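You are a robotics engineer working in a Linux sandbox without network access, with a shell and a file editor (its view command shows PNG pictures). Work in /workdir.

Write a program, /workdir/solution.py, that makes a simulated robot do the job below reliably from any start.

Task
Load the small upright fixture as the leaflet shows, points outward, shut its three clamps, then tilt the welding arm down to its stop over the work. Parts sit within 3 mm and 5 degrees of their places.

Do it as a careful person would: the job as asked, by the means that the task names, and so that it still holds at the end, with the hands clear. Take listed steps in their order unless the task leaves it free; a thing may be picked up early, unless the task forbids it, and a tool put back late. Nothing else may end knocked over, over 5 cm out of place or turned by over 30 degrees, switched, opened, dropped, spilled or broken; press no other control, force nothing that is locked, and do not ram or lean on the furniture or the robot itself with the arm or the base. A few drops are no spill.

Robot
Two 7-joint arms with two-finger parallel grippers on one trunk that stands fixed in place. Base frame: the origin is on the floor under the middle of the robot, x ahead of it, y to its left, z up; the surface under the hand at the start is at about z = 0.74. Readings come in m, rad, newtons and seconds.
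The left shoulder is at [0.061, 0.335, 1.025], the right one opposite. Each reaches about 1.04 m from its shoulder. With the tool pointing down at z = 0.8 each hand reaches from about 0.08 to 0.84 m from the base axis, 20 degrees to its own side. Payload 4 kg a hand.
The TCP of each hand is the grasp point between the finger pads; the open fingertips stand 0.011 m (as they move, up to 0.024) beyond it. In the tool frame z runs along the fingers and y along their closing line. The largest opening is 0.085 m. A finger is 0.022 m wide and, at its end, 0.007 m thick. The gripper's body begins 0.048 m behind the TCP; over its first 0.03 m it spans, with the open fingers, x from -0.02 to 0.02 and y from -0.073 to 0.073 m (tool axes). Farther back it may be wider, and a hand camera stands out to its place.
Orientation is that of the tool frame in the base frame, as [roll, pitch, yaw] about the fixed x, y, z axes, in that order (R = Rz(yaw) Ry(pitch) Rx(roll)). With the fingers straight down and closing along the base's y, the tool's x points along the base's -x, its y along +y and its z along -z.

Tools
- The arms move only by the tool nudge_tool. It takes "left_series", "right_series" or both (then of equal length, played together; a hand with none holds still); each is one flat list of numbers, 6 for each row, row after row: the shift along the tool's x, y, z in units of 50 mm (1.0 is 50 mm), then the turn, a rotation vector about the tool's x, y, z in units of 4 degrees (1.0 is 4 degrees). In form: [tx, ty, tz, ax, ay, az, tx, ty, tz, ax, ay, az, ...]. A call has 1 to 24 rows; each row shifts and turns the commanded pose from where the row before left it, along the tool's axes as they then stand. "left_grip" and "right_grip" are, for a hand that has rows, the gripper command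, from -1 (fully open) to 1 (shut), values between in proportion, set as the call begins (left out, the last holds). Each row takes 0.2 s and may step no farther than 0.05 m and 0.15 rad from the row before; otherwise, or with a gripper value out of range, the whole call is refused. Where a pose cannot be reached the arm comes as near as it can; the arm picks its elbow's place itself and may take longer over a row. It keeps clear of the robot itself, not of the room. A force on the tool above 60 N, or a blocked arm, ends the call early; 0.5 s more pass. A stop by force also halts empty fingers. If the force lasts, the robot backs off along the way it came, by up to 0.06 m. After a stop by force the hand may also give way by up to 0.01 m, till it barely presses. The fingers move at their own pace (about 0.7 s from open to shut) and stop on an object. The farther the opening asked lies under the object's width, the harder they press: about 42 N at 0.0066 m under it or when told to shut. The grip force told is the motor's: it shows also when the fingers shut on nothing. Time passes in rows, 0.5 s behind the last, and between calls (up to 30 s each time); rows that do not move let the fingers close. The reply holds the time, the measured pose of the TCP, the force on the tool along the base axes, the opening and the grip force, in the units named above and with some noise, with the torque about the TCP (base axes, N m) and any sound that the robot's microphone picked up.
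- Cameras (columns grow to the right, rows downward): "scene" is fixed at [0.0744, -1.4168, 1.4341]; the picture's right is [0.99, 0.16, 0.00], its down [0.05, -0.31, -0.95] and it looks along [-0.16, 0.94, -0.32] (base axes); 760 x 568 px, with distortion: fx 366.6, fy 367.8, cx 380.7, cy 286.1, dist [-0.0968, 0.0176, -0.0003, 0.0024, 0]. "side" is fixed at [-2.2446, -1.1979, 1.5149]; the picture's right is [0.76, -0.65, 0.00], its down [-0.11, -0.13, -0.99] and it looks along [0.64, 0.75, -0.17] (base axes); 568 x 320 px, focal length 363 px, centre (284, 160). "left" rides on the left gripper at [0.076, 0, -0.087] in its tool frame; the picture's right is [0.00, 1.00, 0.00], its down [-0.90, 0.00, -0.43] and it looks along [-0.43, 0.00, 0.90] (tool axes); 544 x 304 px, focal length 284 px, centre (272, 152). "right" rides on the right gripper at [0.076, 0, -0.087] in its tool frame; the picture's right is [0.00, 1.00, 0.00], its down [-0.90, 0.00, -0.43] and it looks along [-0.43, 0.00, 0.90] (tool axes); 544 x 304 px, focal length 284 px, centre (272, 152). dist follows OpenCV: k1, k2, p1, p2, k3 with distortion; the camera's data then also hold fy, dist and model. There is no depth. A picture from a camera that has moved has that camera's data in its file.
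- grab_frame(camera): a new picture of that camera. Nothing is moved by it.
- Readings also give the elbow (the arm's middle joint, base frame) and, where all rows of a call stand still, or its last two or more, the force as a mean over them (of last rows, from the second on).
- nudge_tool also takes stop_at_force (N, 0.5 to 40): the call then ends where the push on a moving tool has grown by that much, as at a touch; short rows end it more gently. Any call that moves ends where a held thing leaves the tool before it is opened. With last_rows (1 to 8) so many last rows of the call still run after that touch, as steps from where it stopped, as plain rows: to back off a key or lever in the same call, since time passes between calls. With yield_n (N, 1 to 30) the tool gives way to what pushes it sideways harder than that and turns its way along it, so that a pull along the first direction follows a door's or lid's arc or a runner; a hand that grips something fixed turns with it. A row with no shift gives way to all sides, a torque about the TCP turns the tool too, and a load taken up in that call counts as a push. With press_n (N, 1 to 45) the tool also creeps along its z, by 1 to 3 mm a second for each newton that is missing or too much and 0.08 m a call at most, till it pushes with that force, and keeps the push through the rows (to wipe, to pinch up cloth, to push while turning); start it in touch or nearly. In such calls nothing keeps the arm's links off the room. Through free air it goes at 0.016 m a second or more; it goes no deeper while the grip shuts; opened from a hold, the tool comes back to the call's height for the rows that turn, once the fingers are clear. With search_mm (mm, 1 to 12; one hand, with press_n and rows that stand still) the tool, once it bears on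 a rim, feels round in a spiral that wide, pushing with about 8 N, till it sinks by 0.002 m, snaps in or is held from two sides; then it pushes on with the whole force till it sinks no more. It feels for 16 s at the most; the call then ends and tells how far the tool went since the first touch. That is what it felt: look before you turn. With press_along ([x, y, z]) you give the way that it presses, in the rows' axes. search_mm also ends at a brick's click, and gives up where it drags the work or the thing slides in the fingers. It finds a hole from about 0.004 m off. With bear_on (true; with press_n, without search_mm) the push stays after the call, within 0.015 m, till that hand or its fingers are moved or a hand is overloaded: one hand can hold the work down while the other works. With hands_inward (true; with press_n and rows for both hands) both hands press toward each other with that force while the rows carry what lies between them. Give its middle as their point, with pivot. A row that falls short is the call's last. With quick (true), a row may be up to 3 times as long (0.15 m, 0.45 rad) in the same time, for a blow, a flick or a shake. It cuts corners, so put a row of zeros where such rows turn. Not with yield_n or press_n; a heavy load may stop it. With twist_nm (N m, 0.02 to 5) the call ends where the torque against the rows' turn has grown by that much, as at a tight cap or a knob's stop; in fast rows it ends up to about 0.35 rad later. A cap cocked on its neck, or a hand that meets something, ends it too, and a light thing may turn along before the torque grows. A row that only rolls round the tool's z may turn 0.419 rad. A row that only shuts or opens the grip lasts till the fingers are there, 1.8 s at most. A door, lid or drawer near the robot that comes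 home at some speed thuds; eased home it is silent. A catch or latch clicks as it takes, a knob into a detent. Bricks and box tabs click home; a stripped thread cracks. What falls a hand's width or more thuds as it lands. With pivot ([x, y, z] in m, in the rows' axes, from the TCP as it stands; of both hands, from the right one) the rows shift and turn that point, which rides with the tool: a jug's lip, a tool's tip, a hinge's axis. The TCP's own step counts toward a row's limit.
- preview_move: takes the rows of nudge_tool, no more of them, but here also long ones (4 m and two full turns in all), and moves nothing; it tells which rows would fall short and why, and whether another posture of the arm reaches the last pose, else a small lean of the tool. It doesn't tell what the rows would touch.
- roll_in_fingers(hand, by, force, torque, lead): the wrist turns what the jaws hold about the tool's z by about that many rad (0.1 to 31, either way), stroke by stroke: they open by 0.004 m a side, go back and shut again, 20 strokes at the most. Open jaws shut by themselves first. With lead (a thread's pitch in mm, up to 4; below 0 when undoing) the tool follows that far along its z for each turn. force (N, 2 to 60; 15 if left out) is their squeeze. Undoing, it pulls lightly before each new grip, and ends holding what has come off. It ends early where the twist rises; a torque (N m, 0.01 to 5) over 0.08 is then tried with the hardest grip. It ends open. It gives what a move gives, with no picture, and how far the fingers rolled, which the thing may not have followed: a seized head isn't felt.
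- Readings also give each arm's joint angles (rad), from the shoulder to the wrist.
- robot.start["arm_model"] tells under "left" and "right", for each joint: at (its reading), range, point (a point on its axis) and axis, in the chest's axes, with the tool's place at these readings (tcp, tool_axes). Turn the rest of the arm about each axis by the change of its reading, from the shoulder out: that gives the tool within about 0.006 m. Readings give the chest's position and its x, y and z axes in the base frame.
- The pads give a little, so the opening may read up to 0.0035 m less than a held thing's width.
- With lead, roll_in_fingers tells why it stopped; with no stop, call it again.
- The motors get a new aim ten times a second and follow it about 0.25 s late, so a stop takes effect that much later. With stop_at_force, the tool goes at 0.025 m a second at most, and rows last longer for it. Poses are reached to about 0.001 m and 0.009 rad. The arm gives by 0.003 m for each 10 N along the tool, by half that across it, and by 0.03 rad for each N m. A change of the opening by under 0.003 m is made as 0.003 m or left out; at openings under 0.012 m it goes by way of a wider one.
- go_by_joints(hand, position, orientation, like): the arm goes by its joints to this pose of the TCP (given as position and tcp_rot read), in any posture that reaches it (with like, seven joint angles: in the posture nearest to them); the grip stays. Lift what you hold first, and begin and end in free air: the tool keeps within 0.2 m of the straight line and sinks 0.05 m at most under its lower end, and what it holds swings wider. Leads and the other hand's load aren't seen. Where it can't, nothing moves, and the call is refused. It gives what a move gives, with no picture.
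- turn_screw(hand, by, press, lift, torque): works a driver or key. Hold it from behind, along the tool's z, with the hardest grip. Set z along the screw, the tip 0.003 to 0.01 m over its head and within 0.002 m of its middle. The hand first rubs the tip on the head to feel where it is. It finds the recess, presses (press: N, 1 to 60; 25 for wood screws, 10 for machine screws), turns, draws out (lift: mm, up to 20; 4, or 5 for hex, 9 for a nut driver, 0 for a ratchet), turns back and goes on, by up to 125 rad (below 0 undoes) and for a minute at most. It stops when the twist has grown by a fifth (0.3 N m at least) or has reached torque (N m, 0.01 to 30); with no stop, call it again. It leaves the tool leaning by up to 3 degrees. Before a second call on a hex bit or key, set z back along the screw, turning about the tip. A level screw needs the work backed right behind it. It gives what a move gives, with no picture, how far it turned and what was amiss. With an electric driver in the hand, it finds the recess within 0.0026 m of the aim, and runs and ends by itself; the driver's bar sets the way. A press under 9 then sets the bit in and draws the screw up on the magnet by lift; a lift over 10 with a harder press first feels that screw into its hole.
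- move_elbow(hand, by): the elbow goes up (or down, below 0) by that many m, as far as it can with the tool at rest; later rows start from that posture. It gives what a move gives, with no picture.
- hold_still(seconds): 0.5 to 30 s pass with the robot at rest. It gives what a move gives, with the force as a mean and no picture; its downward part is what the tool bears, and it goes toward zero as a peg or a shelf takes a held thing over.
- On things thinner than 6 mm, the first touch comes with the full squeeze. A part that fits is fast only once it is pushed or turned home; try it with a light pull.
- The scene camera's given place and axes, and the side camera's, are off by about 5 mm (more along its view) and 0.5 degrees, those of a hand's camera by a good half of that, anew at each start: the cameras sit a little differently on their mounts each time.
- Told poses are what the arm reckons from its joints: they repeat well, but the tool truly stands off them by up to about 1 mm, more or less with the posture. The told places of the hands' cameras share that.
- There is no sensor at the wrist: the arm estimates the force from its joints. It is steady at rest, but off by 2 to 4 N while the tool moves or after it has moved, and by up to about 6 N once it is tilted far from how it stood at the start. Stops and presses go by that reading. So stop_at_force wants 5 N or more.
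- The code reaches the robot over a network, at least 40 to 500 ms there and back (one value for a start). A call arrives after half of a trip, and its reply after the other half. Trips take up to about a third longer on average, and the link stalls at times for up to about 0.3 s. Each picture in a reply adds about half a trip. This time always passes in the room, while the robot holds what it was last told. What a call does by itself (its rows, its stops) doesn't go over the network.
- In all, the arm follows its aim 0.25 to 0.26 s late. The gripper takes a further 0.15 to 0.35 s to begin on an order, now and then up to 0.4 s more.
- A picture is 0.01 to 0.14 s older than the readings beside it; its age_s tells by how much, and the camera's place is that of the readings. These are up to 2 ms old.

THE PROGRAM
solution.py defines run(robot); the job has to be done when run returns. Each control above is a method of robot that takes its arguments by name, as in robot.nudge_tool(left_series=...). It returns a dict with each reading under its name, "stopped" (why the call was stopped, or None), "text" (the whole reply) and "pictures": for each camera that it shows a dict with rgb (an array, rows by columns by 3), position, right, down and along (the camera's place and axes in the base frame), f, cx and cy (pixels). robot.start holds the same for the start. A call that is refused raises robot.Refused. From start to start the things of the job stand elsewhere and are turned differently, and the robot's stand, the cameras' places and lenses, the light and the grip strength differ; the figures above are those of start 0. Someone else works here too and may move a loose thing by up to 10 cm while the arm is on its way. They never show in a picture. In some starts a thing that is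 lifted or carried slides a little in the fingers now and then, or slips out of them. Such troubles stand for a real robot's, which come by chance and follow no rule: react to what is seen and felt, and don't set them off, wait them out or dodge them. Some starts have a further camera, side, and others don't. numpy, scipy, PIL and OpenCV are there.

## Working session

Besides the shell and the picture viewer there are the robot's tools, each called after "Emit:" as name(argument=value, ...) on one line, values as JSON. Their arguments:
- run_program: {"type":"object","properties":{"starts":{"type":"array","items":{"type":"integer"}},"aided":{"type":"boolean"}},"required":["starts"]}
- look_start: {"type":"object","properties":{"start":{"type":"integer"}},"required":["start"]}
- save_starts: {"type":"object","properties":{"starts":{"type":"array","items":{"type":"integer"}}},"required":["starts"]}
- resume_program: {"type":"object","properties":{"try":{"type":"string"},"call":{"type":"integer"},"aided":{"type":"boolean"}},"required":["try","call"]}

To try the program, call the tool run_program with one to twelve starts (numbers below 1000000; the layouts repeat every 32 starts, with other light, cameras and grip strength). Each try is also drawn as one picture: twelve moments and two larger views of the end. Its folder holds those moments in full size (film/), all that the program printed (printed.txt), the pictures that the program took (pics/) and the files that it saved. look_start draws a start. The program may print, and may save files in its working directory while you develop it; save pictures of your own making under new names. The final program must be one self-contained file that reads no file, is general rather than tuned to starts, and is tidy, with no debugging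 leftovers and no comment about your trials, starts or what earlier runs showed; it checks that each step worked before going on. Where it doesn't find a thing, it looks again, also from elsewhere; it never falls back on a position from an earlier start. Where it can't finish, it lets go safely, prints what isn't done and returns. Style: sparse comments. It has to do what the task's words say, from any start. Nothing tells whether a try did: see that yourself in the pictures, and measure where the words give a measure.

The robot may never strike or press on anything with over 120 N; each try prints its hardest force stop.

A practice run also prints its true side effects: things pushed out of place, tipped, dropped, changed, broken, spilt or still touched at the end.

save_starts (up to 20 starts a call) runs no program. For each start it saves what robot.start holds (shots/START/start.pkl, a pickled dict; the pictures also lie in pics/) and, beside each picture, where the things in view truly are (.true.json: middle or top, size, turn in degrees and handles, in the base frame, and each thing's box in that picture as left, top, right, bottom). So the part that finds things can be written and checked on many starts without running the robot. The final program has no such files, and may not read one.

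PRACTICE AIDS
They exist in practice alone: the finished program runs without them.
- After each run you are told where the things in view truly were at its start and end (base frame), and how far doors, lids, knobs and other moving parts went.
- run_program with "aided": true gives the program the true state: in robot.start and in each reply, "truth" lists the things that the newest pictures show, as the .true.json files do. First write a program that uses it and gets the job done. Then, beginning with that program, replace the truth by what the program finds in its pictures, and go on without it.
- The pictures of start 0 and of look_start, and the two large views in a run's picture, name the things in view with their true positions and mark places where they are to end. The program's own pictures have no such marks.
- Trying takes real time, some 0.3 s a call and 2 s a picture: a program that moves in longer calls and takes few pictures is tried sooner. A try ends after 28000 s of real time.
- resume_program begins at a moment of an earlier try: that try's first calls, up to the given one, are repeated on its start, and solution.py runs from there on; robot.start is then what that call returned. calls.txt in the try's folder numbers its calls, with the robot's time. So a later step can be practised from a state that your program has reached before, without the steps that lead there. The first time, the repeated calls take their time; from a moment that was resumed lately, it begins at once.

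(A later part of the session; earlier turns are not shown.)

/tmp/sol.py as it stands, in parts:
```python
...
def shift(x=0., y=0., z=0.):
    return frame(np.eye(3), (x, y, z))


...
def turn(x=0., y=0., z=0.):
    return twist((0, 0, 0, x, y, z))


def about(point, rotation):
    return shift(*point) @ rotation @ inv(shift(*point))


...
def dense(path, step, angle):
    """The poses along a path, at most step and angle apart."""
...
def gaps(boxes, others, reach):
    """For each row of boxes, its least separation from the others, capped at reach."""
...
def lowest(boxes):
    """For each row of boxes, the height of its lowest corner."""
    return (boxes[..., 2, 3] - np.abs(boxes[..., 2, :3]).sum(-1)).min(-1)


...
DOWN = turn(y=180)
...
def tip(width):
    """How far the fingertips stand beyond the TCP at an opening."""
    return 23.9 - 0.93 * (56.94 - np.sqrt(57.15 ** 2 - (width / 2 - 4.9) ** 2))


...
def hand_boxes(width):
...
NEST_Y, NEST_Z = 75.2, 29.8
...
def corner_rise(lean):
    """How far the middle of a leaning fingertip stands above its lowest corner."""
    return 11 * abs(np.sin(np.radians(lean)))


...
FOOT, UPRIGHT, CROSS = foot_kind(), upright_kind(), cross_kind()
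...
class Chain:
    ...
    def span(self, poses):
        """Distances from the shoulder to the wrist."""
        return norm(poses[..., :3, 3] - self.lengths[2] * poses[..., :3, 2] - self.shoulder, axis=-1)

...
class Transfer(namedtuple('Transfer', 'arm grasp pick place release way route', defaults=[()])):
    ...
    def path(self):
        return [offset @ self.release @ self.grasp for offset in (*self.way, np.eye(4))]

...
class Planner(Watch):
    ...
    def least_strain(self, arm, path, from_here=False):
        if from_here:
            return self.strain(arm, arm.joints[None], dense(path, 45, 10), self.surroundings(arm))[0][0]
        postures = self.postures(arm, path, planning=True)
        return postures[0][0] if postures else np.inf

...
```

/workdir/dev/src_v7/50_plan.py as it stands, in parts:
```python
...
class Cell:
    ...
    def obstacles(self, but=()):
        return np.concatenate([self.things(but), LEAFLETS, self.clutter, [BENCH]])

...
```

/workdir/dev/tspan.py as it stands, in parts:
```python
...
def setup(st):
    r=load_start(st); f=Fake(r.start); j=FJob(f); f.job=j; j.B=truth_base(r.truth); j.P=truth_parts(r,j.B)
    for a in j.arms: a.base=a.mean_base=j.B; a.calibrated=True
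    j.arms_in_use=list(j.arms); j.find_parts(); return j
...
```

```bash
cd /workdir; cat dev/src/20_model.py; cat dev/tspan.py; cat dev/tgrid.py; cat dev/fake.py; cat dev/fakeall.sh
```

```text
# ---------------------------------------------------------------- the hand

DOWN = turn(y=180)
OPEN, CLEAR = 85., 22.
PADS = np.array([0., 0, 13])


def backed(tool, distance):
    return tool @ shift(z=-distance)


def tip(width):
    """How far the fingertips stand beyond the TCP at an opening."""
    return 23.9 - 0.93 * (56.94 - np.sqrt(57.15 ** 2 - (width / 2 - 4.9) ** 2))


@lru_cache(None)
def hand_boxes(width):
    t, h, k = tip(width), width / 2, width / OPEN
    finger = [box(-11, 11, h, h + 7.5, t - 38, t), box(-11, 11, h, h + 14, t - 38, t - 6),
              box(-14, 14, h, h + 22, t - 55, t - 38), rod((0, h + 8, t - 45), (0, 13, -80), 20, 6),
              rod((0, h + 17 + 6 * k, t - 48), (0, 55 + 11 * k, -66 - 20 * k), 14, 8)]
    body = [box(-20, 20, -44, 44, -100, -48), box(-52, -30, -19, 19, -117, -80),
            box(35, 66, -6, 6, -122, -98), rod((73.1, 0, -86), (84.8, 0, -106.8), 13.5, 15),
            box(35, 73, -46, 46, -160, -134), box(-25, 25, -55, 55, -195, -155)]
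    wrist = [turn(z=a) @ box(-41, 41, -17, 17, -300, -92) for a in (0, 45, 90, 135)]
    return np.array(finger + [turn(z=180) @ b for b in finger] + body + wrist)


PAD_OUTLINES = ([(11, 44.25, -25.9), (11, 49.5, -25.9), (11, 49.5, 8.3), (11, 44.25, 8.3), (11, 44.25, -25.9)],
                [(9.3, 42.5, 10.8), (-10.5, 42.5, 10.8), (-10.5, 42.5, -20)])
PAD_EDGES = np.concatenate([line_edges(np.multiply(corners, (1, side, 1)), (1, 0, -1))
                            for side in (1, -1) for corners in PAD_OUTLINES])


# ---------------------------------------------------------------- the fixture

MIRROR = np.diag([1., -1, 1, 1])
NEST_Y, NEST_Z = 75.2, 29.8


def both(boxes):
    return list(boxes) + [MIRROR @ b for b in boxes]


BARS = both([shift(y=NEST_Y) @ turn(z=a) @ box(26.2, 32.2, -18, 18, NEST_Z, 33.2) for a in (0, 90, 180, 270)])
STOPS = both([box(9, 18.9, 57.3, 62.35, 124.5, 178.8)]) + [box(8.4, 18.3, -27.9, 27.9, 69, 84.5)]
PLATES = both([box(-32, 32, NEST_Y - 32, NEST_Y + 32, 25, NEST_Z), box(13.6, 19, 57.4, 167.7, 124.5, 178.4),
               box(19.9, 40.7, 125.2, 145.05, 6.7, 178.3)]) + [
    box(-39.7, 54.9, -169.9, 169.9, 0, 6.7), box(-89.6, 19, -27.5, 27.5, 64, 69),
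    box(56, 155.3, -30.1, 54.8, 0, 5.9)]
FITTINGS = both([box(-8, 14, 114, 158, 143, 161), box(10, 14, 114, 130, 136, 168), box(-4, 6, 99, 114, 147, 157),
                 box(-12, 12, NEST_Y - 12, NEST_Y + 12, 6.7, 25)]) + [
    box(-84, -41, -9, 9, 69, 92), box(-56, -41, -16, 16, 69, 73), box(-41, -23.5, -5, 5, 77, 87),
    box(-46, -20, -12, 12, 6.7, 64), box(105, 145, -14, 44, 5.9, 102)]
FIXTURE = np.array(BARS + STOPS + PLATES + FITTINGS)
FIXTURE_EDGES = box_edges(BARS + STOPS + PLATES)
BENCH = box(-900, 900, -1200, 1200, -100, 0)
BENCH_TOP = (-159, 420, -303, 470)
BEYOND = box(-200, 250, 480, 900, 0, 100)
LEAFLETS = np.array([box(253, 600, -232, 232, 118, 136), rod((280, 0, 130), (466, 0, 409), 16, 224),
                     box(270, 900, 250, 1200, 0, 330), *both([box(253, 600, 208, 227, 0, 120)])])


def on_bench(points):
    return ((points[..., :2] > BENCH_TOP[::2]) & (points[..., :2] < BENCH_TOP[1::2])).all(-1)


def brink(points):
    """How far points lie from the bench's open edges."""
    return (points[..., :2] - BENCH_TOP[::2]).min(-1)


class Lever:
    """A handle that swings about the z axis of its hinge; its x axis points to the grip when it is open."""

    def __init__(self, name, colour, hinge, radius, travel, boxes):
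        self.name, self.colour, self.hinge, self.radius, self.travel = name, colour, hinge, radius, travel
        self.shape, self.angle, self.home = np.array(boxes), 0., False

    def pose(self, angle):
        return self.hinge @ turn(z=angle)

    def grip(self, angle):
        return carry(self.pose(angle), (self.radius, 0, 0))

    def boxes(self):
        return self.pose(self.angle) @ self.shape


def clamp_levers():
    shape = [box(0, 30, -4.5, 4.5, -3.5, 3.5), box(29, 61, -5, 5, -5, 5), box(35, 55, -7, 7, -7, 7)]
    left = shift(-3.5, 148.5, 152) @ turn(z=201.7) @ turn(x=180)
    right = shift(-3.5, -148.5, 152) @ turn(z=158.3)
    middle = shift(-73.5, 0, 87) @ turn(x=90) @ turn(z=67.6)
    return [Lever(name + ' clamp', 'red', hinge, 45, 98, shape)
            for name, hinge in (('left', left), ('right', right), ('middle', middle))]


def welding_arm():
    hinge = shift(125, 8, 85) @ turn(x=90) @ turn(z=90)
    shape = [box(116, 134, -1, 17, 85, 245), box(108, 142, -9, 25, 236, 270), box(114, 136, -3, 19, 268, 317),
             rod((112, -1, 242), (52, -51, 188), 11), rod((135, 15, 250), (172, 38, 272), 11),
             rod((172, 40, 272), (150, 42, 90), 12)]
    return Lever('welding arm', 'orange', hinge, 208, 50, inv(hinge) @ np.array(shape))
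import sys; sys.path.insert(0,'/workdir/dev')
from fake import *
def setup(st):
    r=load_start(st); f=Fake(r.start); j=FJob(f); f.job=j; j.B=truth_base(r.truth); j.P=truth_parts(r,j.B)
    for a in j.arms: a.base=a.mean_base=j.B; a.calibrated=True
    j.arms_in_use=list(j.arms); j.find_parts(); return j
if __name__=='__main__':
    j=setup(int(sys.argv[1])); print(inv(j.B)[:3,3])
    part=[p for p in j.parts if p.kind is FOOT][0]
    costs,grasps=FOOT.every_grasp()
    for slot in j.slots[:2]:
        tools=slot.pose@grasps
        span=np.stack([a.chain.span(inv(a.base)@tools) for a in j.arms],-1)
        keep=j.stretch; j.stretch=lambda t,l: np.zeros(t.shape[:-2]+(2,))
        st,c=j.puts(part,slot,grasps); j.stretch=keep
        for g in range(len(grasps)):
            if np.isfinite(c[:,g,0]).any(): print(slot.name,g,pp(tools[g]@inv(DOWN)),span[g].round(),c[:,g,0].round(1))
# which slots / levers can be served for which places of the fixture
import sys; sys.path.insert(0,'/workdir/dev')
from tspan import *
sol._LOG[0]=open('/dev/null','w')
def slot_cost(j,slot,part,most=14):
    costs,grasps=slot.kind.every_grasp(); st,c=j.puts(part,slot,grasps); c=c+costs[:,None]; best=np.inf; who='-'
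    for a in range(2):
        ca=c[...,a]; seen=set(); n=0
        for k in np.argsort(ca.ravel()):
            s,g=divmod(k,len(grasps))
            if ca[s,g]>=best or n>most: break
            n+=1; t=Transfer(j.arms[a],grasps[g],None,*st[s]); v=ca[s,g]+j.least_strain(t.arm,t.path)
            if v<best: best,who=v,'rl'[a]
    return best,who
class Stop(Exception): pass
def lever_cost(j,lever):
    def tr(arm,path,then=()): raise Stop(j.least_strain(arm,path),arm.name[0])
    j.travel=tr; j.failures=[]
    try: (j.tilt if lever is j.welder else j.shut)(lever)
    except Stop as s: return s.args
    except NoWay: return np.inf,'-'
def cell(x,y,yaw,which):
    j=setup(16); j.B=inv(shift(x,y,740)@turn(z=yaw))
    for a in j.arms: a.base=a.mean_base=j.B
    P=j.parts; j.parts=[]; out=[]
    for k,slot in enumerate(j.slots):
        p=Part(slot.kind,slot.pose)
        if k in which: out.append(slot_cost(j,slot,p))
        j.parts.append(p); slot.take(p)
    for k,l in enumerate((*j.clamps,j.welder)):
        if k+5 in which: out.append(lever_cost(j,l))
        l.angle=l.travel
    return out
if __name__=='__main__':
    which=[int(c) for c in sys.argv[1]]; yaw=float(sys.argv[2])
    xs=range(335,700,50); print('     ',*('%-*d'%(3*len(which)+1,x) for x in xs))
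    for y in range(205,-520,-50):
        print('%5d'%y,*(''.join('%s%s '%(w,'%d'%min(9,v) if np.isfinite(v) else '-') for v,w in cell(x,y,yaw,which))+'|' for x in xs),flush=True)
# Kinematic stand-in for the robot: tests planning only, with true poses in place of vision.
import sys; sys.path.insert(0,'/workdir/dev')
from off import *
import os,traceback
class Fake:
    class Refused(Exception): pass
    def __init__(s,start):
        s.start=start; s.r=dict(start); s.ch={h:Chain(start,h) for h in('left','right')}; s.t=0; s.calls=0; s.swings=0; s.job=None; s.pics=0; s.mingap=99; s.log=[]
        s.q={h:np.array(start[h+'_joint angles']) for h in s.ch}; s.aim={h:s.ch[h].forward(s.q[h][None])[0][0] for h in s.ch}
        for h in s.ch: s.set(h)
        s.start=dict(s.r)
    def set(s,h):
        T=s.ch[h].forward(s.q[h][None])[0][0]
        s.r[h+'_position']=T[:3,3]/1000; s.r[h+'_tcp_rot']=Rotation.from_matrix(T[:3,:3]).as_euler('xyz'); s.r[h+'_joint angles']=s.q[h].copy()
    def reply(s,stopped=None,text=''):
        s.calls+=1; s.t+=0.6; return dict(s.r,stopped=stopped,text=text,time=s.t)
    def hold_still(s,seconds): s.t+=seconds; return s.reply()
    def nudge_tool(s,left_series=None,right_series=None,left_grip=None,right_grip=None,stop_at_force=None):
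        h='left' if left_series else 'right'; rows=np.reshape(left_series or right_series,(-1,6)); g=left_grip if h=='left' else right_grip
        assert len(rows)<=24 and norm(rows[:,:3],axis=1).max()<=1 and norm(rows[:,3:],axis=1).max()*4<=8.59
        arm=s.job.arms[h=='left']
        if g is not None:
            w=85*(1-g)/2; T=arm.base@s.aim[h]
            for p in s.job.parts:
                if gaps((T@box(-10,10,-5,5,0,20))[None,None],p.boxes(),1)[0]<0: w=max(w,p.kind.width-1)
            if norm(T[:3,3]-s.job.welder.grip(s.job.welder.angle))<15: w=max(w,24)
            s.r[h+'_opening']=w/1000
        for row in rows:
            nxt=s.aim[h]@twist(row*(50,50,50,4,4,4)); s.t+=max(0.2,norm(row[:3])*50/25*bool(stop_at_force))
            if stop_at_force and s.floor is not None and (arm.base@nxt)[2,3]<s.floor-0.5:
                s.set(h); s.r[h+'_position'][2]+=(s.floor-(arm.base@s.aim[h])[2,3])/1000; return s.reply('force')
            Q,m=s.ch[h].follow(s.q[h][None],[nxt,nxt])
            if s.ch[h].margin(Q[0,-1])<0 or norm(s.ch[h].forward(Q[:,-1])[0][0,:3,3]-nxt[:3,3])>1:
                s.set(h); return s.reply(text='out of reach')
            s.q[h]=Q[0,-1]; s.aim[h]=nxt
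        s.set(h); return s.reply()
    floor=None
    def go_by_joints(s,hand,position,orientation,like):
        s.q[hand]=np.array(like); s.aim[hand]=s.ch[hand].forward(s.q[hand][None])[0][0]; s.set(hand); s.t+=2.5; s.swings+=1; return s.reply()
def truth_parts(r,B):
    out=[]
    for t in r.truth:
        k=KINDS.get(t['name'])
        if not k: continue
        c=carry(B,np.array(t['centre'])*1000); R=frame(B[:3,:3])@turn(z=t['yaw'])
        if k is UPRIGHT: R=R@turn(z=90)@turn(y=90)
        if k is CROSS: R=R@turn(z=90)
        c[2]={FOOT:11,UPRIGHT:12.5,CROSS:10}[k]
        out.append(Part(k,shift(*c)@R@shift(*-k.middle)))
    return out
class FJob(Job):
    def snap(s,arm): s.robot.pics+=1; return None
    def register(s,v): pass
    def locate(s,*a,**k): return True
    def confirm(s,*a,**k): s.robot.pics+=1
    def map_bench(s,v): pass
    def check_hold(s,arm): s.robot.pics+=1
    def calibrate(s,arm,own): arm.calibrated=True
    def find_fixture(s):
        B=s.B
        for arm in s.arms: arm.base=arm.mean_base=B
        for arm in s.arms[::-1]:
            for x,y,hd in ((0,60,15),(60,150,75)):
                try: s.look(arm,(x,arm.side*y,30),440,-arm.side*hd)
                except NoWay as e: log('NOLOOK',arm.name,e)
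            arm.calibrated=True
        s.arms_in_use=list(s.arms)
    def find_parts(s,*a,**k):
        s.parts=s.P; s.free=on_bench(BENCH_GRID.points)
        s.clutter=np.array([box(-200,250,480,900,0,100)]+[shift(-20,y)@box(-60,60,-13,13,0,25) for y in(383,440)]+[shift(100,y)@box(-19,19,-19,19,0,25) for y in(375,440)])
    def lower(s,arm,release,slack=0):
        s.robot.floor=(release@inv(arm.hold))[2,3]
        try: return super().lower(arm,release,slack)
        finally: s.robot.floor=None; s.robot.aim[arm.name]=arm.aim
    def lever_angle(s,arm,lever):
        angles = np.arange(-15, lever.travel + 16)
        points = np.array([carry(lever.pose(a), [(lever.radius + r, 0, 0) for r in range(-9, 10, 3)]) for a in angles])
        s.look(arm, points[15:-15:8, 3], 170 + lever.radius, like=arm.tool, but=lever); return lever.travel
    def tilt(s,lever): super().tilt(lever); lever.home=True
import io
class Tee(io.StringIO):
    def __init__(s,v): super().__init__(); s.v=v; s.line=''
    def write(s,t):
        s.line+=t
        if s.line.endswith('\n'):
            if s.v>1 or s.v and not s.line.startswith(('   #','   swung','lowered','   route ')): print('%5.1f'%time.process_time(),s.line[:-1][:180],flush=True)
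            s.line=''
        return super().write(t)
def trial(st,verbose=False,mod=None):
    r=load_start(st); f=Fake(r.start); j=FJob(f); f.job=j; j.B=truth_base(r.truth); j.P=truth_parts(r,j.B)
    if mod: mod(j)
    buf=Tee(verbose); sol._LOG[0]=buf; t=time.process_time(); err=''
    try: j.work(); j.leave(); err=str([n for n,_ in j.to_do()] or '')
    except Exception as e: trial.exc=e; err=traceback.format_exc(limit=-4) if not isinstance(e,Setback) else repr(e)+' '+' '.join(x.name for x in traceback.extract_tb(e.__traceback__))
    trial.job=j
    L=buf.getvalue().split('\n')
    print(st,'parts',len(j.P),'t=%d calls=%d swings=%d pics=%d cpu=%.0f'%(f.t,f.calls,f.swings,f.pics,time.process_time()-t),' '.join(l.split()[3][0]+('>' if 'None' not in l else '_') if l.startswith('PICK') else '!' for l in L if l.startswith(('PICK','SETBACK'))),err,flush=True)
if __name__=='__main__':
    v=sys.argv.count('-v')
    for st in [int(a) for a in sys.argv[1:] if a!='-v'] or range(22): trial(st,v)
#!/bin/bash
# fakeall.sh starts...
cd /workdir; python dev/build.py out=/tmp/sol.py >/dev/null
export NOBUILD=1 OMP_NUM_THREADS=1 OPENBLAS_NUM_THREADS=1
echo ${@:-$(seq 0 21)} | tr ' ' '\n' | xargs -P2 -I{} sh -c 'timeout 270 python -W ignore dev/fake.py {} || echo {} TIMEOUT' 2>&1 | sort -n
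```

```bash
cd /workdir; export OMP_NUM_THREADS=1 OPENBLAS_NUM_THREADS=1; cat dev/sub.py; cat dev/off.py | head -40; cat dev/src/30_arm.py
```

```text
def sub(f,a,b,n=1):
    f='/workdir/dev/src/'+f if '/' not in f else f
    s=open(f).read(); assert s.count(a)>=1,(f,a); assert n==0 or s.count(a)==n,(f,a,s.count(a)); open(f,'w').write(s.replace(a,b))
import sys,subprocess,pickle,json,time,glob
import os
if not os.environ.get('NOBUILD'): subprocess.run([sys.executable,'/workdir/dev/build.py','out=/tmp/sol.py'],stdout=subprocess.DEVNULL)
sys.path.insert(0,'/tmp')
from sol import *
import sol
sol._LOG[0]=sys.stdout
class R:
    class Refused(Exception): pass
def load_start(s):
    sol._SEEN.clear()
    r=R(); r.start=pickle.load(open(f'/workdir/shots/{s}/start.pkl','rb'))
    T={}
    for c in ('scene','right','left','side'):
        try:
            for t in json.load(open(f'/workdir/shots/{s}/pics/000_{c}.true.json'))['things']: T[t['name']+str(t['centre'])]=t
        except FileNotFoundError: pass
    r.truth=list(T.values()); return r
def draw(view,items,sc=2,g=0.7,rgb=None):
    im=cv2.resize((255*(rgb[...,::-1]/255.)**g).astype(np.uint8),None,fx=sc,fy=sc,interpolation=cv2.INTER_CUBIC)
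    for edges,pose,bl,col,*oh in items:
        P,_,_=view.edge_samples(edges,inv(view.pose)@pose,inv(pose)@bl)
        for u,v in (view.project(carry(inv(view.pose)@pose,P))+.5)*sc-.5: cv2.circle(im,(int(round(u)),int(round(v))),1,col,-1)
    return im[::-1,::-1].copy()
def mont(ims,cols,out='/tmp/a.png'):
    h=max(i.shape[0] for i in ims);w=max(i.shape[1] for i in ims); rows=(len(ims)+cols-1)//cols
    M=np.zeros((rows*h,cols*w,3),np.uint8)
    for k,i in enumerate(ims): M[k//cols*h:k//cols*h+i.shape[0],k%cols*w:k%cols*w+i.shape[1]]=i
    cv2.imwrite(out,M)
# ---------------------------------------------------------------- the arms

STAND = np.array([box(-45, 45, -45, 45, 740, 1700), box(-160, 150, -450, 450, 640, 745)]
                 + both([box(10, 110, 285, 385, 740, 1000)]))
TRUNK = np.array([*STAND, *both([shift(61, 335) @ turn(z=a) @ box(-62, 62, -26, 26, 960, 1130)
                                 for a in (0, 45, 90, 135)])])


class Chain:
    """An arm's kinematics in the robot's base frame; joint angles are in rad."""

    def __init__(self, start, name):
        model, chest = start['arm_model'][name], np.array(start['chest position'])
        self.home, self.range = np.array(model['at']), np.array(model['range'])
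        self.points, self.axes = (np.array(model['point']) + chest) * 1000, unit(np.array(model['axis']))
        self.tool = frame(Rotation.from_matrix(np.transpose(model['tool_axes'])).as_matrix(),
                          (model['tcp'] + chest) * 1000)
        self.skew = np.array([np.cross(np.eye(3), axis) for axis in self.axes])
        self.straight, points, axes = (a[0] for a in self.forward(np.zeros((1, 7))))
        self.signs = np.sign(np.where(np.arange(7) % 2, axes[:, 1], axes[:, 2]))
        self.shoulder = points[1]
        self.lengths = np.diff(np.r_[points[1::2, 2], self.straight[2, 3]])

    def forward(self, q):
        """Tool poses, joint points and joint axes for rows of joint angles."""
        d = (q - self.home)[..., None, None]
        links = np.tile(np.eye(4), q.shape + (1, 1))
        links[..., :3, :3] += np.sin(d) * self.skew + (1 - np.cos(d)) * (self.skew @ self.skew)
        links[..., :3, 3] = self.points - (links[..., :3, :3] @ self.points[..., None])[..., 0]
        for k in range(1, 7):
            links[:, k] = links[:, k - 1] @ links[:, k]
        points = (links[..., :3, :3] @ self.points[..., None])[..., 0] + links[..., :3, 3]
        return links[:, 6] @ self.tool, points, (links[..., :3, :3] @ self.axes[..., None])[..., 0]

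    def follow(self, q, poses):
        """Joint paths of least motion from each posture in q through the poses, and their worst misses."""
        paths, worst = [], np.zeros(len(q))
        for pose in poses:
            for _ in range(3):
                tool, points, axes = self.forward(q)
                jacobian = np.concatenate([np.cross(axes, tool[:, None, :3, 3] - points) / 1000, axes], 2)
                spin = np.cross(tool[:, :3, :3], pose[:3, :3], axisa=1, axisb=0).sum(1) / 2
                miss = np.c_[(pose[:3, 3] - tool[:, :3, 3]) / 1000, spin]
                square = jacobian.transpose(0, 2, 1) @ jacobian + 1e-5 * np.eye(6)
                q = q + (jacobian @ np.linalg.solve(square, miss[..., None]))[..., 0]
            paths.append(q)
            worst = np.maximum(worst, norm(miss, axis=1))
        return np.stack(paths, 1), worst

    def span(self, poses):
        """Distances from the shoulder to the wrist."""
        return norm(poses[..., :3, 3] - self.lengths[2] * poses[..., :3, 2] - self.shoulder, axis=-1)

    def postures(self, pose):
        """Postures with the elbow up that come close to a pose."""
        def euler(m):
            a, b = np.arctan2(m[1, 2], m[0, 2]), np.arccos(np.clip(m[2, 2], -1, 1))
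            c = np.arctan2(m[2, 1], -m[2, 0])
            return (a, b, c), (a + np.pi, -b, c + np.pi)

        upper, fore, hand = self.lengths
        wrist = pose[:3, 3] - hand * pose[:3, 2] - self.shoulder
        span, way = min(norm(wrist), upper + fore - 1), unit(wrist)
        bend = np.arccos(np.clip((span ** 2 - upper ** 2 - fore ** 2) / (2 * upper * fore), -1, 1))
        lift = np.arctan2(fore * np.sin(bend), upper + fore * np.cos(bend))
        up, found = unit((0, 0, 1) - way * way[2]), []
        for swivel in np.radians(np.arange(-72, 73, 18)):
            z = np.cos(lift) * way + np.sin(lift) * (np.cos(swivel) * up + np.sin(swivel) * np.cross(way, up))
            x = unit(way - z * (way @ z))
            axes = np.c_[x, np.cross(z, x), z]
            rest = (axes @ turn(y=np.degrees(bend))[:3, :3]).T @ pose[:3, :3] @ self.straight[:3, :3].T
            found += [np.r_[a, bend, b] * self.signs for a in euler(axes) for b in euler(rest)]
        q = (np.array(found) + np.pi) % (2 * np.pi) - np.pi
        return q[self.margin(q) > 0.04]

    def margin(self, q):
        return np.minimum(q - self.range[:, 0], self.range[:, 1] - q).min(-1)


class Arm:
    """One arm with its gripper and camera. 'told' poses are in the robot's frame, 'base' maps them to the world.
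    It differs from 'mean_base' by what the 'bias' of hand, stand and joints amounts to in the present posture."""

    def __init__(self, robot, name, readings):
        self.robot, self.name, self.readings = robot, name, readings
        self.side = 1 if name == 'left' else -1
        self.chain = Chain(robot.start, name)
        self.base = self.mean_base = shift(-500, 0, -740)
        self.aim = self.told
        self.mount = inv(self.told) @ camera_pose(robot.start['pictures'][name])
        self.lens, self.wood = np.eye(4), None
        self.bias, self.doubt = np.zeros(19), np.diag(np.repeat((1, 0.1, 2, 0.15, 0.2), (3, 3, 3, 3, 7)) ** 2)
        self.calibrated = self.parked = False
        self.load = self.hold = self.down = None
        self.refused = []

    def read(self, key):
        return np.array(self.readings[f'{self.name}_{key}'], float)

    @property
    def told(self):
        return frame(Rotation.from_euler('xyz', self.read('tcp_rot')).as_matrix(), self.read('position') * 1000)

    @property
    def tool(self):
        return self.base @ self.told

    @property
    def joints(self):
        return self.read('joint angles')

    @property
    def width(self):
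        return float(self.read('opening') * 1000)

    @property
    def force(self):
        return self.base[:3, :3] @ self.read('wrist_force')

    @property
    def slipped(self):
        return self.load is not None and self.width < self.load.kind.width - 4.5

    @property
    def dangling(self):
        return self.load is not None and dangles(self.load.kind, self.hold)

    def boxes(self):
        hand = hand_boxes(round(self.width))
        return hand if self.load is None else np.concatenate([hand, self.hold @ self.load.kind.boxes])

    def links(self, q):
        """Tool poses and the boxes of upper arm and forearm, in the world."""
        tools, points, _ = self.chain.forward(q)
        shoulder, elbow, wrist = points[:, 1], points[:, 3], points[:, 5]
        links = np.stack([rod(shoulder + 0.3 * (elbow - shoulder), elbow + 45 * unit(elbow - shoulder), 50),
                          rod(elbow, wrist + 45 * unit(wrist - elbow), 48)], 1)
        return self.base @ tools, self.base @ links

    def leverage(self):
        """How the camera's pose, in its own axes, changes with each part of the bias."""
        camera, (_, points, axes) = self.told @ self.mount, self.chain.forward(self.joints[None])
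        points, axes = np.r_[[(450, 0, 800)] * 3, points[0]], np.r_[np.eye(3), axes[0]]
        shifts = np.r_[np.eye(3), np.radians(np.cross(axes, camera[:3, 3] - points))]
        return np.r_[np.eye(6), np.c_[shifts @ camera[:3, :3], np.r_[np.zeros((3, 3)), axes] @ camera[:3, :3]]].T

    def reckon(self):
        camera = self.told @ self.mount
        self.base = self.mean_base @ camera @ twist(self.leverage() @ self.bias) @ inv(camera)

    def call(self, control, **arguments):
        try:
            reply = getattr(self.robot, control)(**arguments)
        except self.robot.Refused as refusal:
            raise NoWay(f'{control} was refused: {refusal}')
        self.readings.update(reply)
        self.reckon()
        if self.load is not None:
            self.load.pose = self.tool @ self.hold
        log_call(self, control, arguments, reply)  # DEV
        return reply

    def play(self, poses, **options):
        """Sends told poses as rows; returns why the motion ended early, if it did."""
        for first in range(0, len(poses), 24):
            path = [self.aim, *poses[first:first + 24]]
            rows = [change(a, b) / (50, 50, 50, 4, 4, 4) for a, b in zip(path, path[1:])]
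            reply = self.call('nudge_tool', **{self.name + '_series': np.ravel(rows).tolist()}, **options)
            distance, angle = apart(path[-1], self.told)
            trouble = reply['stopped'] or ('out of reach' if 'out of reach' in reply['text'] or distance > 20 else None)
            astray = (distance > 2.5 or angle > 1.2) and norm(self.force) < 7
            self.aim = self.told if trouble or astray else path[-1]
            if trouble or self.slipped:
                return trouble
        return None

    def move(self, path, step=30., touch=None, trim=False):
        """Moves through world poses. touch: force that ends it; trim: makes up for the present tracking error."""
        self.parked = False
        to_told = (self.aim @ inv(self.told) if trim else np.eye(4)) @ inv(self.base)
        stops, poses = [self.aim, *(to_told @ pose for pose in path)], [self.aim]
        for a, b, c in zip(stops, stops[1:], stops[2:] + stops[-1:]):
            poses += list(dense([a, b], step, min(7, 1 + step / 4))[1:])
            if touch is None and unit(change(a, b)) @ unit(change(b, c)) < 0.85:
                poses.append(b)
        return self.play(poses[1:], **({} if touch is None else {'stop_at_force': touch}))

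    def go(self, path, **options):
        trouble = self.move(path, **options)
        self.mind_load()
        if trouble:
            raise Setback(trouble)

    def mind_load(self):
        if self.slipped:
            part, self.load = self.load, None
            raise Lost(part, 'slipped out')

    def swing(self, q):
        """Goes by the joints to a posture; tells whether the arm is now in it."""
        self.parked = False
        pose = self.chain.forward(q[None])[0][0]
        try:
            reply = self.call('go_by_joints', hand=self.name, position=(pose[:3, 3] / 1000).tolist(), like=q.tolist(),
                              orientation=roll_pitch_yaw(pose))
        except NoWay as refusal:
            log('REFUSED', refusal, self.joints, q, pp(self.base @ pose @ inv(DOWN)))  # DEV
            self.refused.append(q)
            return False
        self.aim = pose if apart(pose, self.told)[0] < 5 else self.told
        if reply['stopped']:
            raise Setback(reply['stopped'])
        log('   swung', q, np.abs(self.joints - q).max().round(2))  # DEV
        return np.abs(self.joints - q).max() < 0.3

    def grip(self, width):
        command = float(np.clip(1 - 2 * width / OPEN, -1, 1))
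        self.call('nudge_tool', **{self.name + '_series': [0.] * 30, self.name + '_grip': command})

    def rest(self):
        self.call('hold_still', seconds=0.5)


def camera_pose(picture):
    axes = np.c_[picture['right'], picture['down'], picture['along']]
    return frame(Rotation.from_matrix(axes).as_matrix(), np.array(picture['position']) * 1000)
```

Emit:
look_start(start=23)

```text
time: 0.0
left_position: [0.5436, -0.0069, 1.1058]
left_tcp_rot: [3.141, 0.0, -3.141]
left_wrist_force: [0.0, 0.0, 0.0]
left_torque: [0.0, 0.0, 0.0]
left_opening: 0.0851
left_grasp_force: 0.1
left_joint angles: [0.588, 0.749, -0.066, 0.562, 0.047, 1.833, 2.519]
left_elbow: [0.301, 0.1761, 1.333]
right_position: [0.4182, -0.4514, 1.1246]
right_tcp_rot: [-3.14, 0.0, -3.141]
right_wrist_force: [0.0, 0.0, 0.0]
right_torque: [0.0, 0.0, 0.0]
right_opening: 0.0851
right_grasp_force: 0.0
right_joint angles: [0.485, 0.208, 1.037, 1.464, -0.176, 1.569, -2.601]
right_elbow: [0.1449, -0.2951, 1.4349]
chest position: [-0.0001, 0.0, 1.0248]
chest axes: [[1.0, 0.0, 0.0], [0.0, 1.0, 0.0], [0.0, 0.0, 1.0]]
pictures: runs/031_start23/pics/000_scene.png, runs/031_start23/pics/000_right.png, runs/031_start23/pics/000_left.png, runs/031_start23/pics/000_side.png
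```

View /workdir/runs/031_start23/pics/000_right.png

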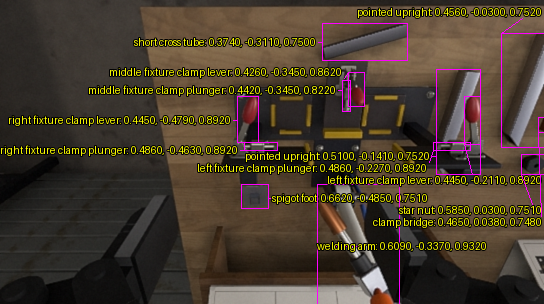

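View /workdir/runs/031_start23/pics/000_scene.png

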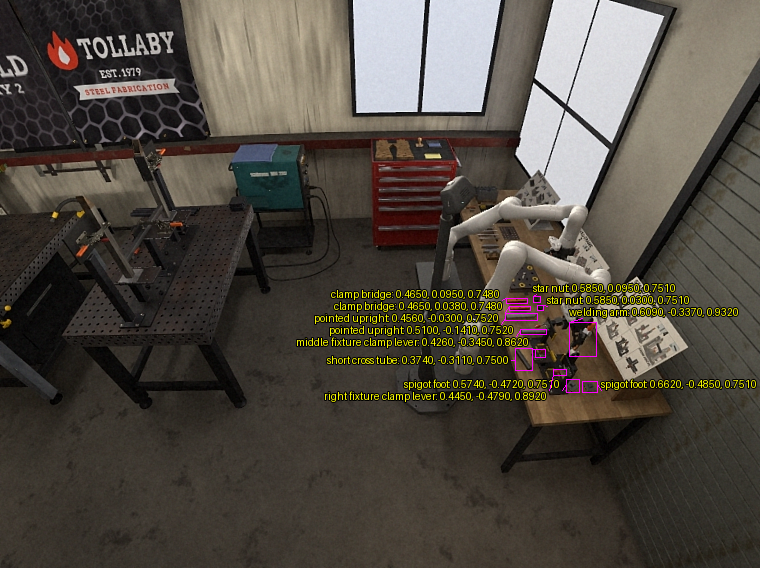

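```bash
cd /workdir; export OMP_NUM_THREADS=1 OPENBLAS_NUM_THREADS=1; cat > /tmp/tg.py <<'E'
import sys; sys.path.insert(0,'/workdir/dev')
from tspan import *
j=setup(23); arm=j.arms[0]; print(arm.name)
part=[p for p in j.parts if p.kind is FOOT][0]
obst=j.obstacles([part])[:-1]
hand=hand_boxes(26)
for side in (-1,1):
  nest=shift(0,side*NEST_Y,NEST_Z)
  sl=lambda a: about(nest[:3,3],turn(y=a))
  for lean,dx in ((22,-2.5),(24,0),(25,3.1),(26,3.2),(28,3.5),(32,4),(36,4.5)):
    g=shift(dx,0,6.8+corner_rise(lean))@turn(y=-lean)@DOWN@shift(z=-tip(18.4))
    for s in FOOT.symmetries:
        T=nest@s@g
        if T[0,2]>0.2: break
    g=s@g
    for nm,way in dict(a=[shift(-70,0,20)@sl(10),shift(-52,0,8)@sl(5),shift(-25,0,5.5),shift(0,0,5.5)],
                   b=[shift(-72,0,16)@sl(14),shift(-52,0,9)@sl(8),shift(-22,0,6),shift(0,0,6)],
                   c=[shift(-60,0,14)@sl(10),shift(-45,0,7)@sl(4),shift(0,0,6)]).items():
        poses=dense([o@nest for o in way]+[nest],5,2)
        tools=poses@g
        gp=gaps(tools[:,None]@hand,obst,12); pg=gaps(poses[:,None]@FOOT.boxes,obst,12)
        sp=arm.chain.span(inv(arm.base)@tools)
        st=j.least_strain(arm,[o@nest@g for o in (*way,np.eye(4))])
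        print(side,lean,dx,nm,'gap',gp.min().round(1),gp[[0,-1]].round(1),'foot gap',pg[:-3].min().round(1),'span',sp.min().round(),sp[[0,-1]].round(),'strain',round(st,1),'low',lowest(tools[:,None]@hand[10:]).min().round())
E
timeout 280 python -W ignore /tmp/tg.py; sed -n 1,200p dev/src/50_plan.py
```

```text
right
-1 22 -2.5 a gap 0.6 [9.9 2.1] foot gap 2.1 span 294.0 [315. 316.] strain 1.8 low 100.0
-1 22 -2.5 b gap -1.9 [6.2 2.1] foot gap 2.1 span 297.0 [334. 316.] strain 1.7 low 100.0
-1 22 -2.5 c gap -1.5 [2.1 2.1] foot gap 1.9 span 299.0 [322. 316.] strain 1.6 low 100.0
-1 24 0 a gap 1.4 [10.3  2.1] foot gap 2.1 span 286.0 [306. 308.] strain 1.9 low 99.0
-1 24 0 b gap -1.1 [6.8 2.1] foot gap 2.1 span 288.0 [326. 308.] strain 1.9 low 99.0
-1 24 0 c gap -0.7 [2.6 2.1] foot gap 1.9 span 290.0 [313. 308.] strain 1.9 low 99.0
-1 25 3.1 a gap 1.0 [9.  2.1] foot gap 2.1 span 283.0 [303. 305.] strain 1.9 low 98.0
-1 25 3.1 b gap -1.0 [5.5 2.1] foot gap 2.1 span 286.0 [323. 305.] strain 2.0 low 98.0
-1 25 3.1 c gap -0.6 [2.1 2.1] foot gap 1.9 span 288.0 [310. 305.] strain 2.0 low 98.0
-1 26 3.2 a gap 2.1 [10.1  2.1] foot gap 2.1 span 278.0 [298. 300.] strain 2.0 low 97.0
-1 26 3.2 b gap -0.5 [6.8 2.1] foot gap 2.1 span 281.0 [317. 300.] strain 2.1 low 97.0
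-1 26 3.2 c gap -0.1 [2.7 2.1] foot gap 1.9 span 282.0 [305. 300.] strain 2.0 low 97.0
-1 28 3.5 a gap 2.1 [12.   2.1] foot gap 2.1 span 267.0 [287. 290.] strain 2.3 low 93.0
-1 28 3.5 b gap 1.1 [9.2 2.1] foot gap 2.1 span 270.0 [307. 290.] strain 2.3 low 93.0
-1 28 3.5 c gap 0.6 [5.2 2.1] foot gap 1.9 span 272.0 [294. 290.] strain 2.2 low 93.0
-1 32 4 a gap 2.1 [12.   2.1] foot gap 2.1 span 247.0 [265. 269.] strain inf low 85.0
-1 32 4 b gap 2.1 [12.   2.1] foot gap 2.1 span 250.0 [285. 269.] strain inf low 85.0
-1 32 4 c gap 2.1 [10.2  2.1] foot gap 1.9 span 251.0 [273. 269.] strain inf low 85.0
-1 36 4.5 a gap 2.1 [12.   2.1] foot gap 2.1 span 228.0 [244. 250.] strain inf low 77.0
-1 36 4.5 b gap 2.1 [12.   2.1] foot gap 2.1 span 231.0 [264. 250.] strain inf low 77.0
-1 36 4.5 c gap 2.1 [12.   2.1] foot gap 1.9 span 230.0 [251. 250.] strain inf low 77.0
1 22 -2.5 a gap 0.6 [9.9 2.1] foot gap 2.1 span 289.0 [310. 312.] strain 2.0 low 100.0
1 22 -2.5 b gap -1.9 [6.2 2.1] foot gap 2.1 span 292.0 [330. 312.] strain 2.0 low 100.0
1 22 -2.5 c gap -1.5 [2.1 2.1] foot gap 1.9 span 294.0 [317. 312.] strain 1.9 low 100.0
1 24 0 a gap 1.4 [10.3  2.1] foot gap 2.1 span 280.0 [301. 303.] strain 2.2 low 99.0
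1 24 0 b gap -1.1 [6.8 2.1] foot gap 2.1 span 283.0 [321. 303.] strain 2.2 low 99.0
1 24 0 c gap -0.8 [2.6 2.1] foot gap 1.9 span 285.0 [308. 303.] strain 2.1 low 99.0
1 25 3.1 a gap 1.0 [9.  2.1] foot gap 2.1 span 278.0 [298. 300.] strain 2.2 low 98.0
1 25 3.1 b gap -1.0 [5.5 2.1] foot gap 2.1 span 281.0 [318. 300.] strain 2.2 low 98.0
1 25 3.1 c gap -0.6 [2.1 2.1] foot gap 1.9 span 283.0 [305. 300.] strain 2.1 low 98.0
1 26 3.2 a gap 2.1 [10.1  2.1] foot gap 2.1 span 273.0 [293. 295.] strain 2.3 low 97.0
1 26 3.2 b gap -0.5 [6.8 2.1] foot gap 2.1 span 275.0 [313. 295.] strain 2.2 low 97.0
1 26 3.2 c gap -0.1 [2.7 2.1] foot gap 1.9 span 277.0 [300. 295.] strain 2.2 low 97.0
1 28 3.5 a gap 2.1 [12.   2.1] foot gap 2.1 span 262.0 [282. 285.] strain 2.5 low 93.0
1 28 3.5 b gap 1.1 [9.2 2.1] foot gap 2.1 span 265.0 [302. 285.] strain 2.6 low 93.0
1 28 3.5 c gap 0.6 [5.2 2.1] foot gap 1.9 span 266.0 [289. 285.] strain 2.4 low 93.0
1 32 4 a gap 2.1 [12.   2.1] foot gap 2.1 span 241.0 [260. 264.] strain inf low 85.0
1 32 4 b gap 2.1 [12.   2.1] foot gap 2.1 span 244.0 [280. 264.] strain inf low 85.0
1 32 4 c gap 2.1 [10.2  2.1] foot gap 1.9 span 245.0 [267. 264.] strain inf low 85.0
1 36 4.5 a gap 2.1 [12.   2.1] foot gap 2.1 span 221.0 [238. 244.] strain inf low 77.0
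1 36 4.5 b gap 2.1 [12.   2.1] foot gap 2.1 span 224.0 [258. 244.] strain inf low 77.0
1 36 4.5 c gap 2.1 [12.   2.1] foot gap 1.9 span 224.0 [246. 244.] strain inf low 77.0
# ---------------------------------------------------------------- getting about

RING = [(150, -240), (-10, -240), (-130, -210), (-130, -90), (-130, 90), (-130, 210), (-10, 240), (150, 240)]
FLOOR = 34
Route = namedtuple('Route', 'cost strain poses')


def polar(points):
    """Points on the bench as complex numbers round the fixture, with angle 0 in front of it."""
    return 40 - points[..., 0] + 1j * points[..., 1]


def roundabout(a, b):
    """About how far it is between points on the bench, going round the front of the fixture."""
    a, b = polar(a), polar(b)
    return np.hypot(abs(a) - abs(b), (abs(a) + abs(b)) / 2 * (np.angle(a) - np.angle(b)))


class Lattice:
    """Stations between two tool poses: where a point of the tool is, its spin about an axis, its share of the tilt."""

    def __init__(self, start, goal, point, axis):
        self.point, self.axis, self.axes = point, np.array(axis, float), Rotation.from_matrix(start[:3, :3])
        whole = Rotation.from_matrix(goal[:3, :3]) * self.axes.inv()
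        *vector, scalar = whole.as_quat(canonical=True)
        spin = 2 * np.degrees(np.arctan2(self.axis @ vector, scalar))
        self.tilt = (whole * Rotation.from_rotvec(-spin * self.axis, degrees=True)).as_rotvec(degrees=True)
        self.turns = [(spin, 1)] + [(spin - 360 * np.sign(spin), 1)] * bool(abs(spin) > 40)
        a, self.goal = tuple(carry(start, point)), tuple(carry(goal, point))
        self.start, self.lean = (*a, 0, 0), norm(self.tilt)
        self.places = {a[:2], self.goal[:2], *RING, (-90, 190), (-90, -190)}
        self.places |= {(min(x, p[0]), p[1]) for p in (a, self.goal) for x in (-85, -105, -130, -170)}
        low, high = sorted((a[2], self.goal[2]))
        steps = low + np.array((20, 60, 115, 190, 280, 390))
        self.levels = {low, high, *(z for z in steps if abs(z - high) > 12 and z < 520)}

    def next_to(self, here):
        points = [(*p, here[2]) for p in self.places] + [(*here[:2], z) for z in self.levels] + [self.goal]
        return {point + turned for point in points for turned in [here[3:]] + self.turns * (not here[4])} - {here}

    def length(self, a, b):
        return math.hypot(math.dist(a[:3], b[:3]), 2 * (b[3] - a[3]), 2 * self.lean * (b[4] - a[4]))

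    def left(self, here):
        return self.length(here, self.goal + (here[3:] if here[4] else self.turns[0]))

    def sketch(self, turned):
        """A rough route round the front of the fixture."""
        a, b = (np.angle(polar(np.array(p))) for p in (self.start, self.goal))
        ring = [p for p in RING if min(a, b) + 0.2 < np.angle(polar(np.array(p))) < max(a, b) - 0.2]
        height = max(self.start[2], self.goal[2])
        points = [self.start[:3], *((*p, height) for p in ring[::1 if a < b else -1]), self.goal]
        stations = np.c_[points, np.linspace((0, 0), turned, len(points))]
        return [pose for a, b in zip(stations, stations[1:]) for pose in self.poses(a, b, 999, 45)[1:]]

    def poses(self, a, b, step, angle):
        count = max(math.dist(a[:3], b[:3]) / step, math.hypot(b[3] - a[3], self.lean * (b[4] - a[4])) / angle)
        x = np.linspace(a, b, 2 + int(count))
        axes = (Rotation.from_rotvec(x[:, 4:] * self.tilt, degrees=True)
                * Rotation.from_rotvec(x[:, 3:4] * self.axis, degrees=True) * self.axes).as_matrix()
        poses = np.tile(np.eye(4), (len(x), 1, 1))
        poses[:, :3, :3], poses[:, :3, 3] = axes, x[:, :3] - axes @ self.point
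        return poses


class Cell:
    """The two arms and what is in their way. One arm works at a time, the other waits at its side."""

    def __init__(self, robot):
        readings = dict(robot.start)
        self.robot = robot
        self.arms = [Arm(robot, name, readings) for name in ('right', 'left')]
        self.clamps, self.welder = clamp_levers(), welding_arm()
        self.parts, self.clutter, self.floor = [], np.array([BEYOND]), FLOOR
        self.random = np.random.default_rng(0)

    def other(self, arm):
        return self.arms[arm is self.arms[0]]

    def things(self, but=()):
        held = [arm.load for arm in self.arms]
        movable = [t for t in (*self.clamps, self.welder, *self.parts) if t not in but and t not in held]
        return np.concatenate([FIXTURE] + [thing.boxes() for thing in movable])

    def obstacles(self, but=()):
        return np.concatenate([self.things(but), LEAFLETS, self.clutter, [BENCH]])

    def surroundings(self, arm, planning=False, but=()):
        """The obstacles, the stand and, unless it is yet to make way, the other arm."""
        boxes, other = [self.obstacles(but), arm.base @ STAND], self.other(arm)
        if other.parked or not planning:
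            tools, links = other.links(other.joints[None])
            boxes += [links[0], tools[0] @ other.boxes()]
        return np.concatenate(boxes)

    @staticmethod
    def strain(arm, q, poses, obstacles):
        """How awkward dense poses are to follow from each posture in q (infinite if impossible), and the last ones."""
        paths, miss = arm.chain.follow(q, inv(arm.base) @ poses)
        margin = arm.chain.margin(paths).min(1)
        bend, flex = paths[..., 3].min(1), np.abs(paths[..., 5]).min(1)
        jerk = np.abs(np.diff(paths, axis=1, prepend=q[:, None])).max((1, 2))
        cost = 6 * np.maximum(0, 0.35 - margin) + 4 * np.maximum(0, 0.6 - bend) + 2 * np.maximum(0, 0.3 - flex)
        cost[(miss > 0.004) | (margin < 0.05) | (bend < 0.3) | (jerk > 0.6)] = np.inf
        able = np.flatnonzero(np.isfinite(cost))
        if len(able):
            links = arm.links(paths[able, ::-2].reshape(-1, 7))[1].reshape(len(able), -1, 2, 4, 4)
            gap, droop = gaps(links, obstacles, 50), unit(links[:, :, 1, :3, 2])[..., 2].max(1)
            cost[able] += np.where(gap < 10, np.inf, (50 - gap) / 40 + np.maximum(0, droop - 0.3))
        return cost, paths[:, -1]

    @staticmethod
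    def in_reach(arm, poses, spare=0):
        span = arm.chain.span(inv(arm.base) @ poses)
        return (254 + spare / 3 < span.min() and span.max() < 728 - spare / 3
                and gaps(poses[:, None] @ hand_boxes(40), arm.base @ TRUNK, 20).min() >= 11 + spare)

    def postures(self, arm, path, planning=False):
        """Postures from which the arm can follow a path, the best first, with their costs."""
        poses = dense(path, 45, 10)
        q = arm.chain.postures(inv(arm.base) @ poses[0]) if self.in_reach(arm, poses) else ()
        if not len(q):
            return []
        cost = self.strain(arm, q, poses, self.surroundings(arm, planning))[0] + 0.08 * np.abs(q - arm.joints).sum(1)
        cost += 0.6 * (np.abs(q[:, [0, 2]]) > 1.8).any(1) + 0.2 * np.abs(q[:, 2])
        return [(cost[k], q[k]) for k in np.argsort(cost) if np.isfinite(cost[k])]

    def route(self, arm, q, start, path, part=None, hold=None, planning=False):
        """The best way from a pose, held in one of the postures q, to a path that the arm can then follow.
        A part is carried low, over the bare bench and away from its brink, in case it should fall."""
        obstacles, things = self.surroundings(arm, planning, [part]), self.obstacles([part])[:-1]
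        loaded = part is not None
        if loaded:
            boxes = np.concatenate([hand_boxes(round(part.kind.width)), hold @ part.kind.boxes])
            lattice = Lattice(start, path[0], carry(hold, part.kind.middle), (0, 0, 1))
        else:
            boxes, lattice = arm.boxes(), Lattice(start, path[0], np.zeros(3), start[:3, 2])
        ends = np.array([start, path[0]])
        least, spare = min(4, gaps(ends[:, None] @ boxes, obstacles, 9).min() - 1), 5 * self.in_reach(arm, ends, 5)

        def blocked(poses):
            return (not self.in_reach(arm, poses, spare)
                    or gaps(poses[:, None] @ boxes, obstacles, least + 1).min() < least)

        @lru_cache(None)
        def barred(station):
            return blocked(lattice.poses(station, station, 1, 1)[1:])

        def hazard(a, b):
            if blocked(lattice.poses(a, b, 45, 10)[1:]):
                return np.inf
            poses = lattice.poses(a, b, 10, 3)
            swept = poses[:, None] @ boxes
            gap, low = gaps(swept, obstacles, 22), lowest(swept)
            rate = 10 * (1 - gap / 22) ** 2 + np.maximum(0, self.floor - low) / 3 * (a[:2] != b[:2])
            if loaded:
                middles = poses @ (*lattice.point, 1)
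                under = gaps(rod(middles[:, :3], middles[:, :3] * (1, 1, 0), 25), things, 20)
                rate += low / 60 + (20 - under.clip(0)) / 10 + (60 - brink(middles)).clip(0, 100) / 15
                if dangles(part.kind, hold):
                    rate += 6 * (low > 41) + 2 * (under < 8) + (100 - brink(middles)).clip(0, 100) / 40
            return np.inf if gap.min() < least else rate.mean()

        @lru_cache(None)
        def outlook(station):
            return lattice.left(station) * (2 + loaded * (0.6 + (station[2] + lattice.goal[2]) / 120)) / 400

        def entry(guess, cost, way, q, strain, stage):
            total = cost + guess + strain.min() + greed * outlook(way[-1])
            return total, next(order), guess, cost, way, q, strain, stage

        order, reached, checks, greed = itertools.count(), set(), 0, 1
        heap = [entry(0, 0, [lattice.start], q, np.zeros(len(q)), 'reached')]
        while heap:
            if checks > 450 * greed:
                greed += 1
                heap = sorted(entry(*item[2:]) for item in heap if item[4][-1] not in reached or item[-1] == 'done')
                continue
            total, _, _, cost, way, q, strain, stage = heapq.heappop(heap)
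            here, steps = way[-1], []
            if stage == 'done':
                legs = [lattice.poses(a, b, 9999, 20)[1:] for a, b in zip(way, way[1:])]
                log('   searched', checks)  # DEV
                return Route(total, strain.min(), [start, *np.concatenate(legs)])
            if here in reached or greed > 5 and here[:3] != lattice.goal or stage == 'guessed' and barred(here):
                continue
            if stage == 'guessed':
                checks += 1
                cost += lattice.length(*way[-2:]) * (1 + hazard(*way[-2:])) / 400 + 0.05
                if np.isfinite(cost):
                    more, q = self.strain(arm, q, lattice.poses(*way[-2:], 45, 10)[1:], obstacles)
                    steps, checks = [(q, np.maximum(strain, more), 'reached')], checks + 8
            elif here[:3] == lattice.goal and here[4]:
                reached.add(here)
                ahead, q = self.strain(arm, q, dense(path, 45, 10), obstacles)
                cost, steps = cost + strain.min() / 2, [(q, ahead, 'done')]
            else:
                reached.add(here)
                for there in lattice.next_to(here) - reached:
                    guess = lattice.length(here, there) * (1 + loaded * (here[2] + there[2]) / 150) / 400
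```

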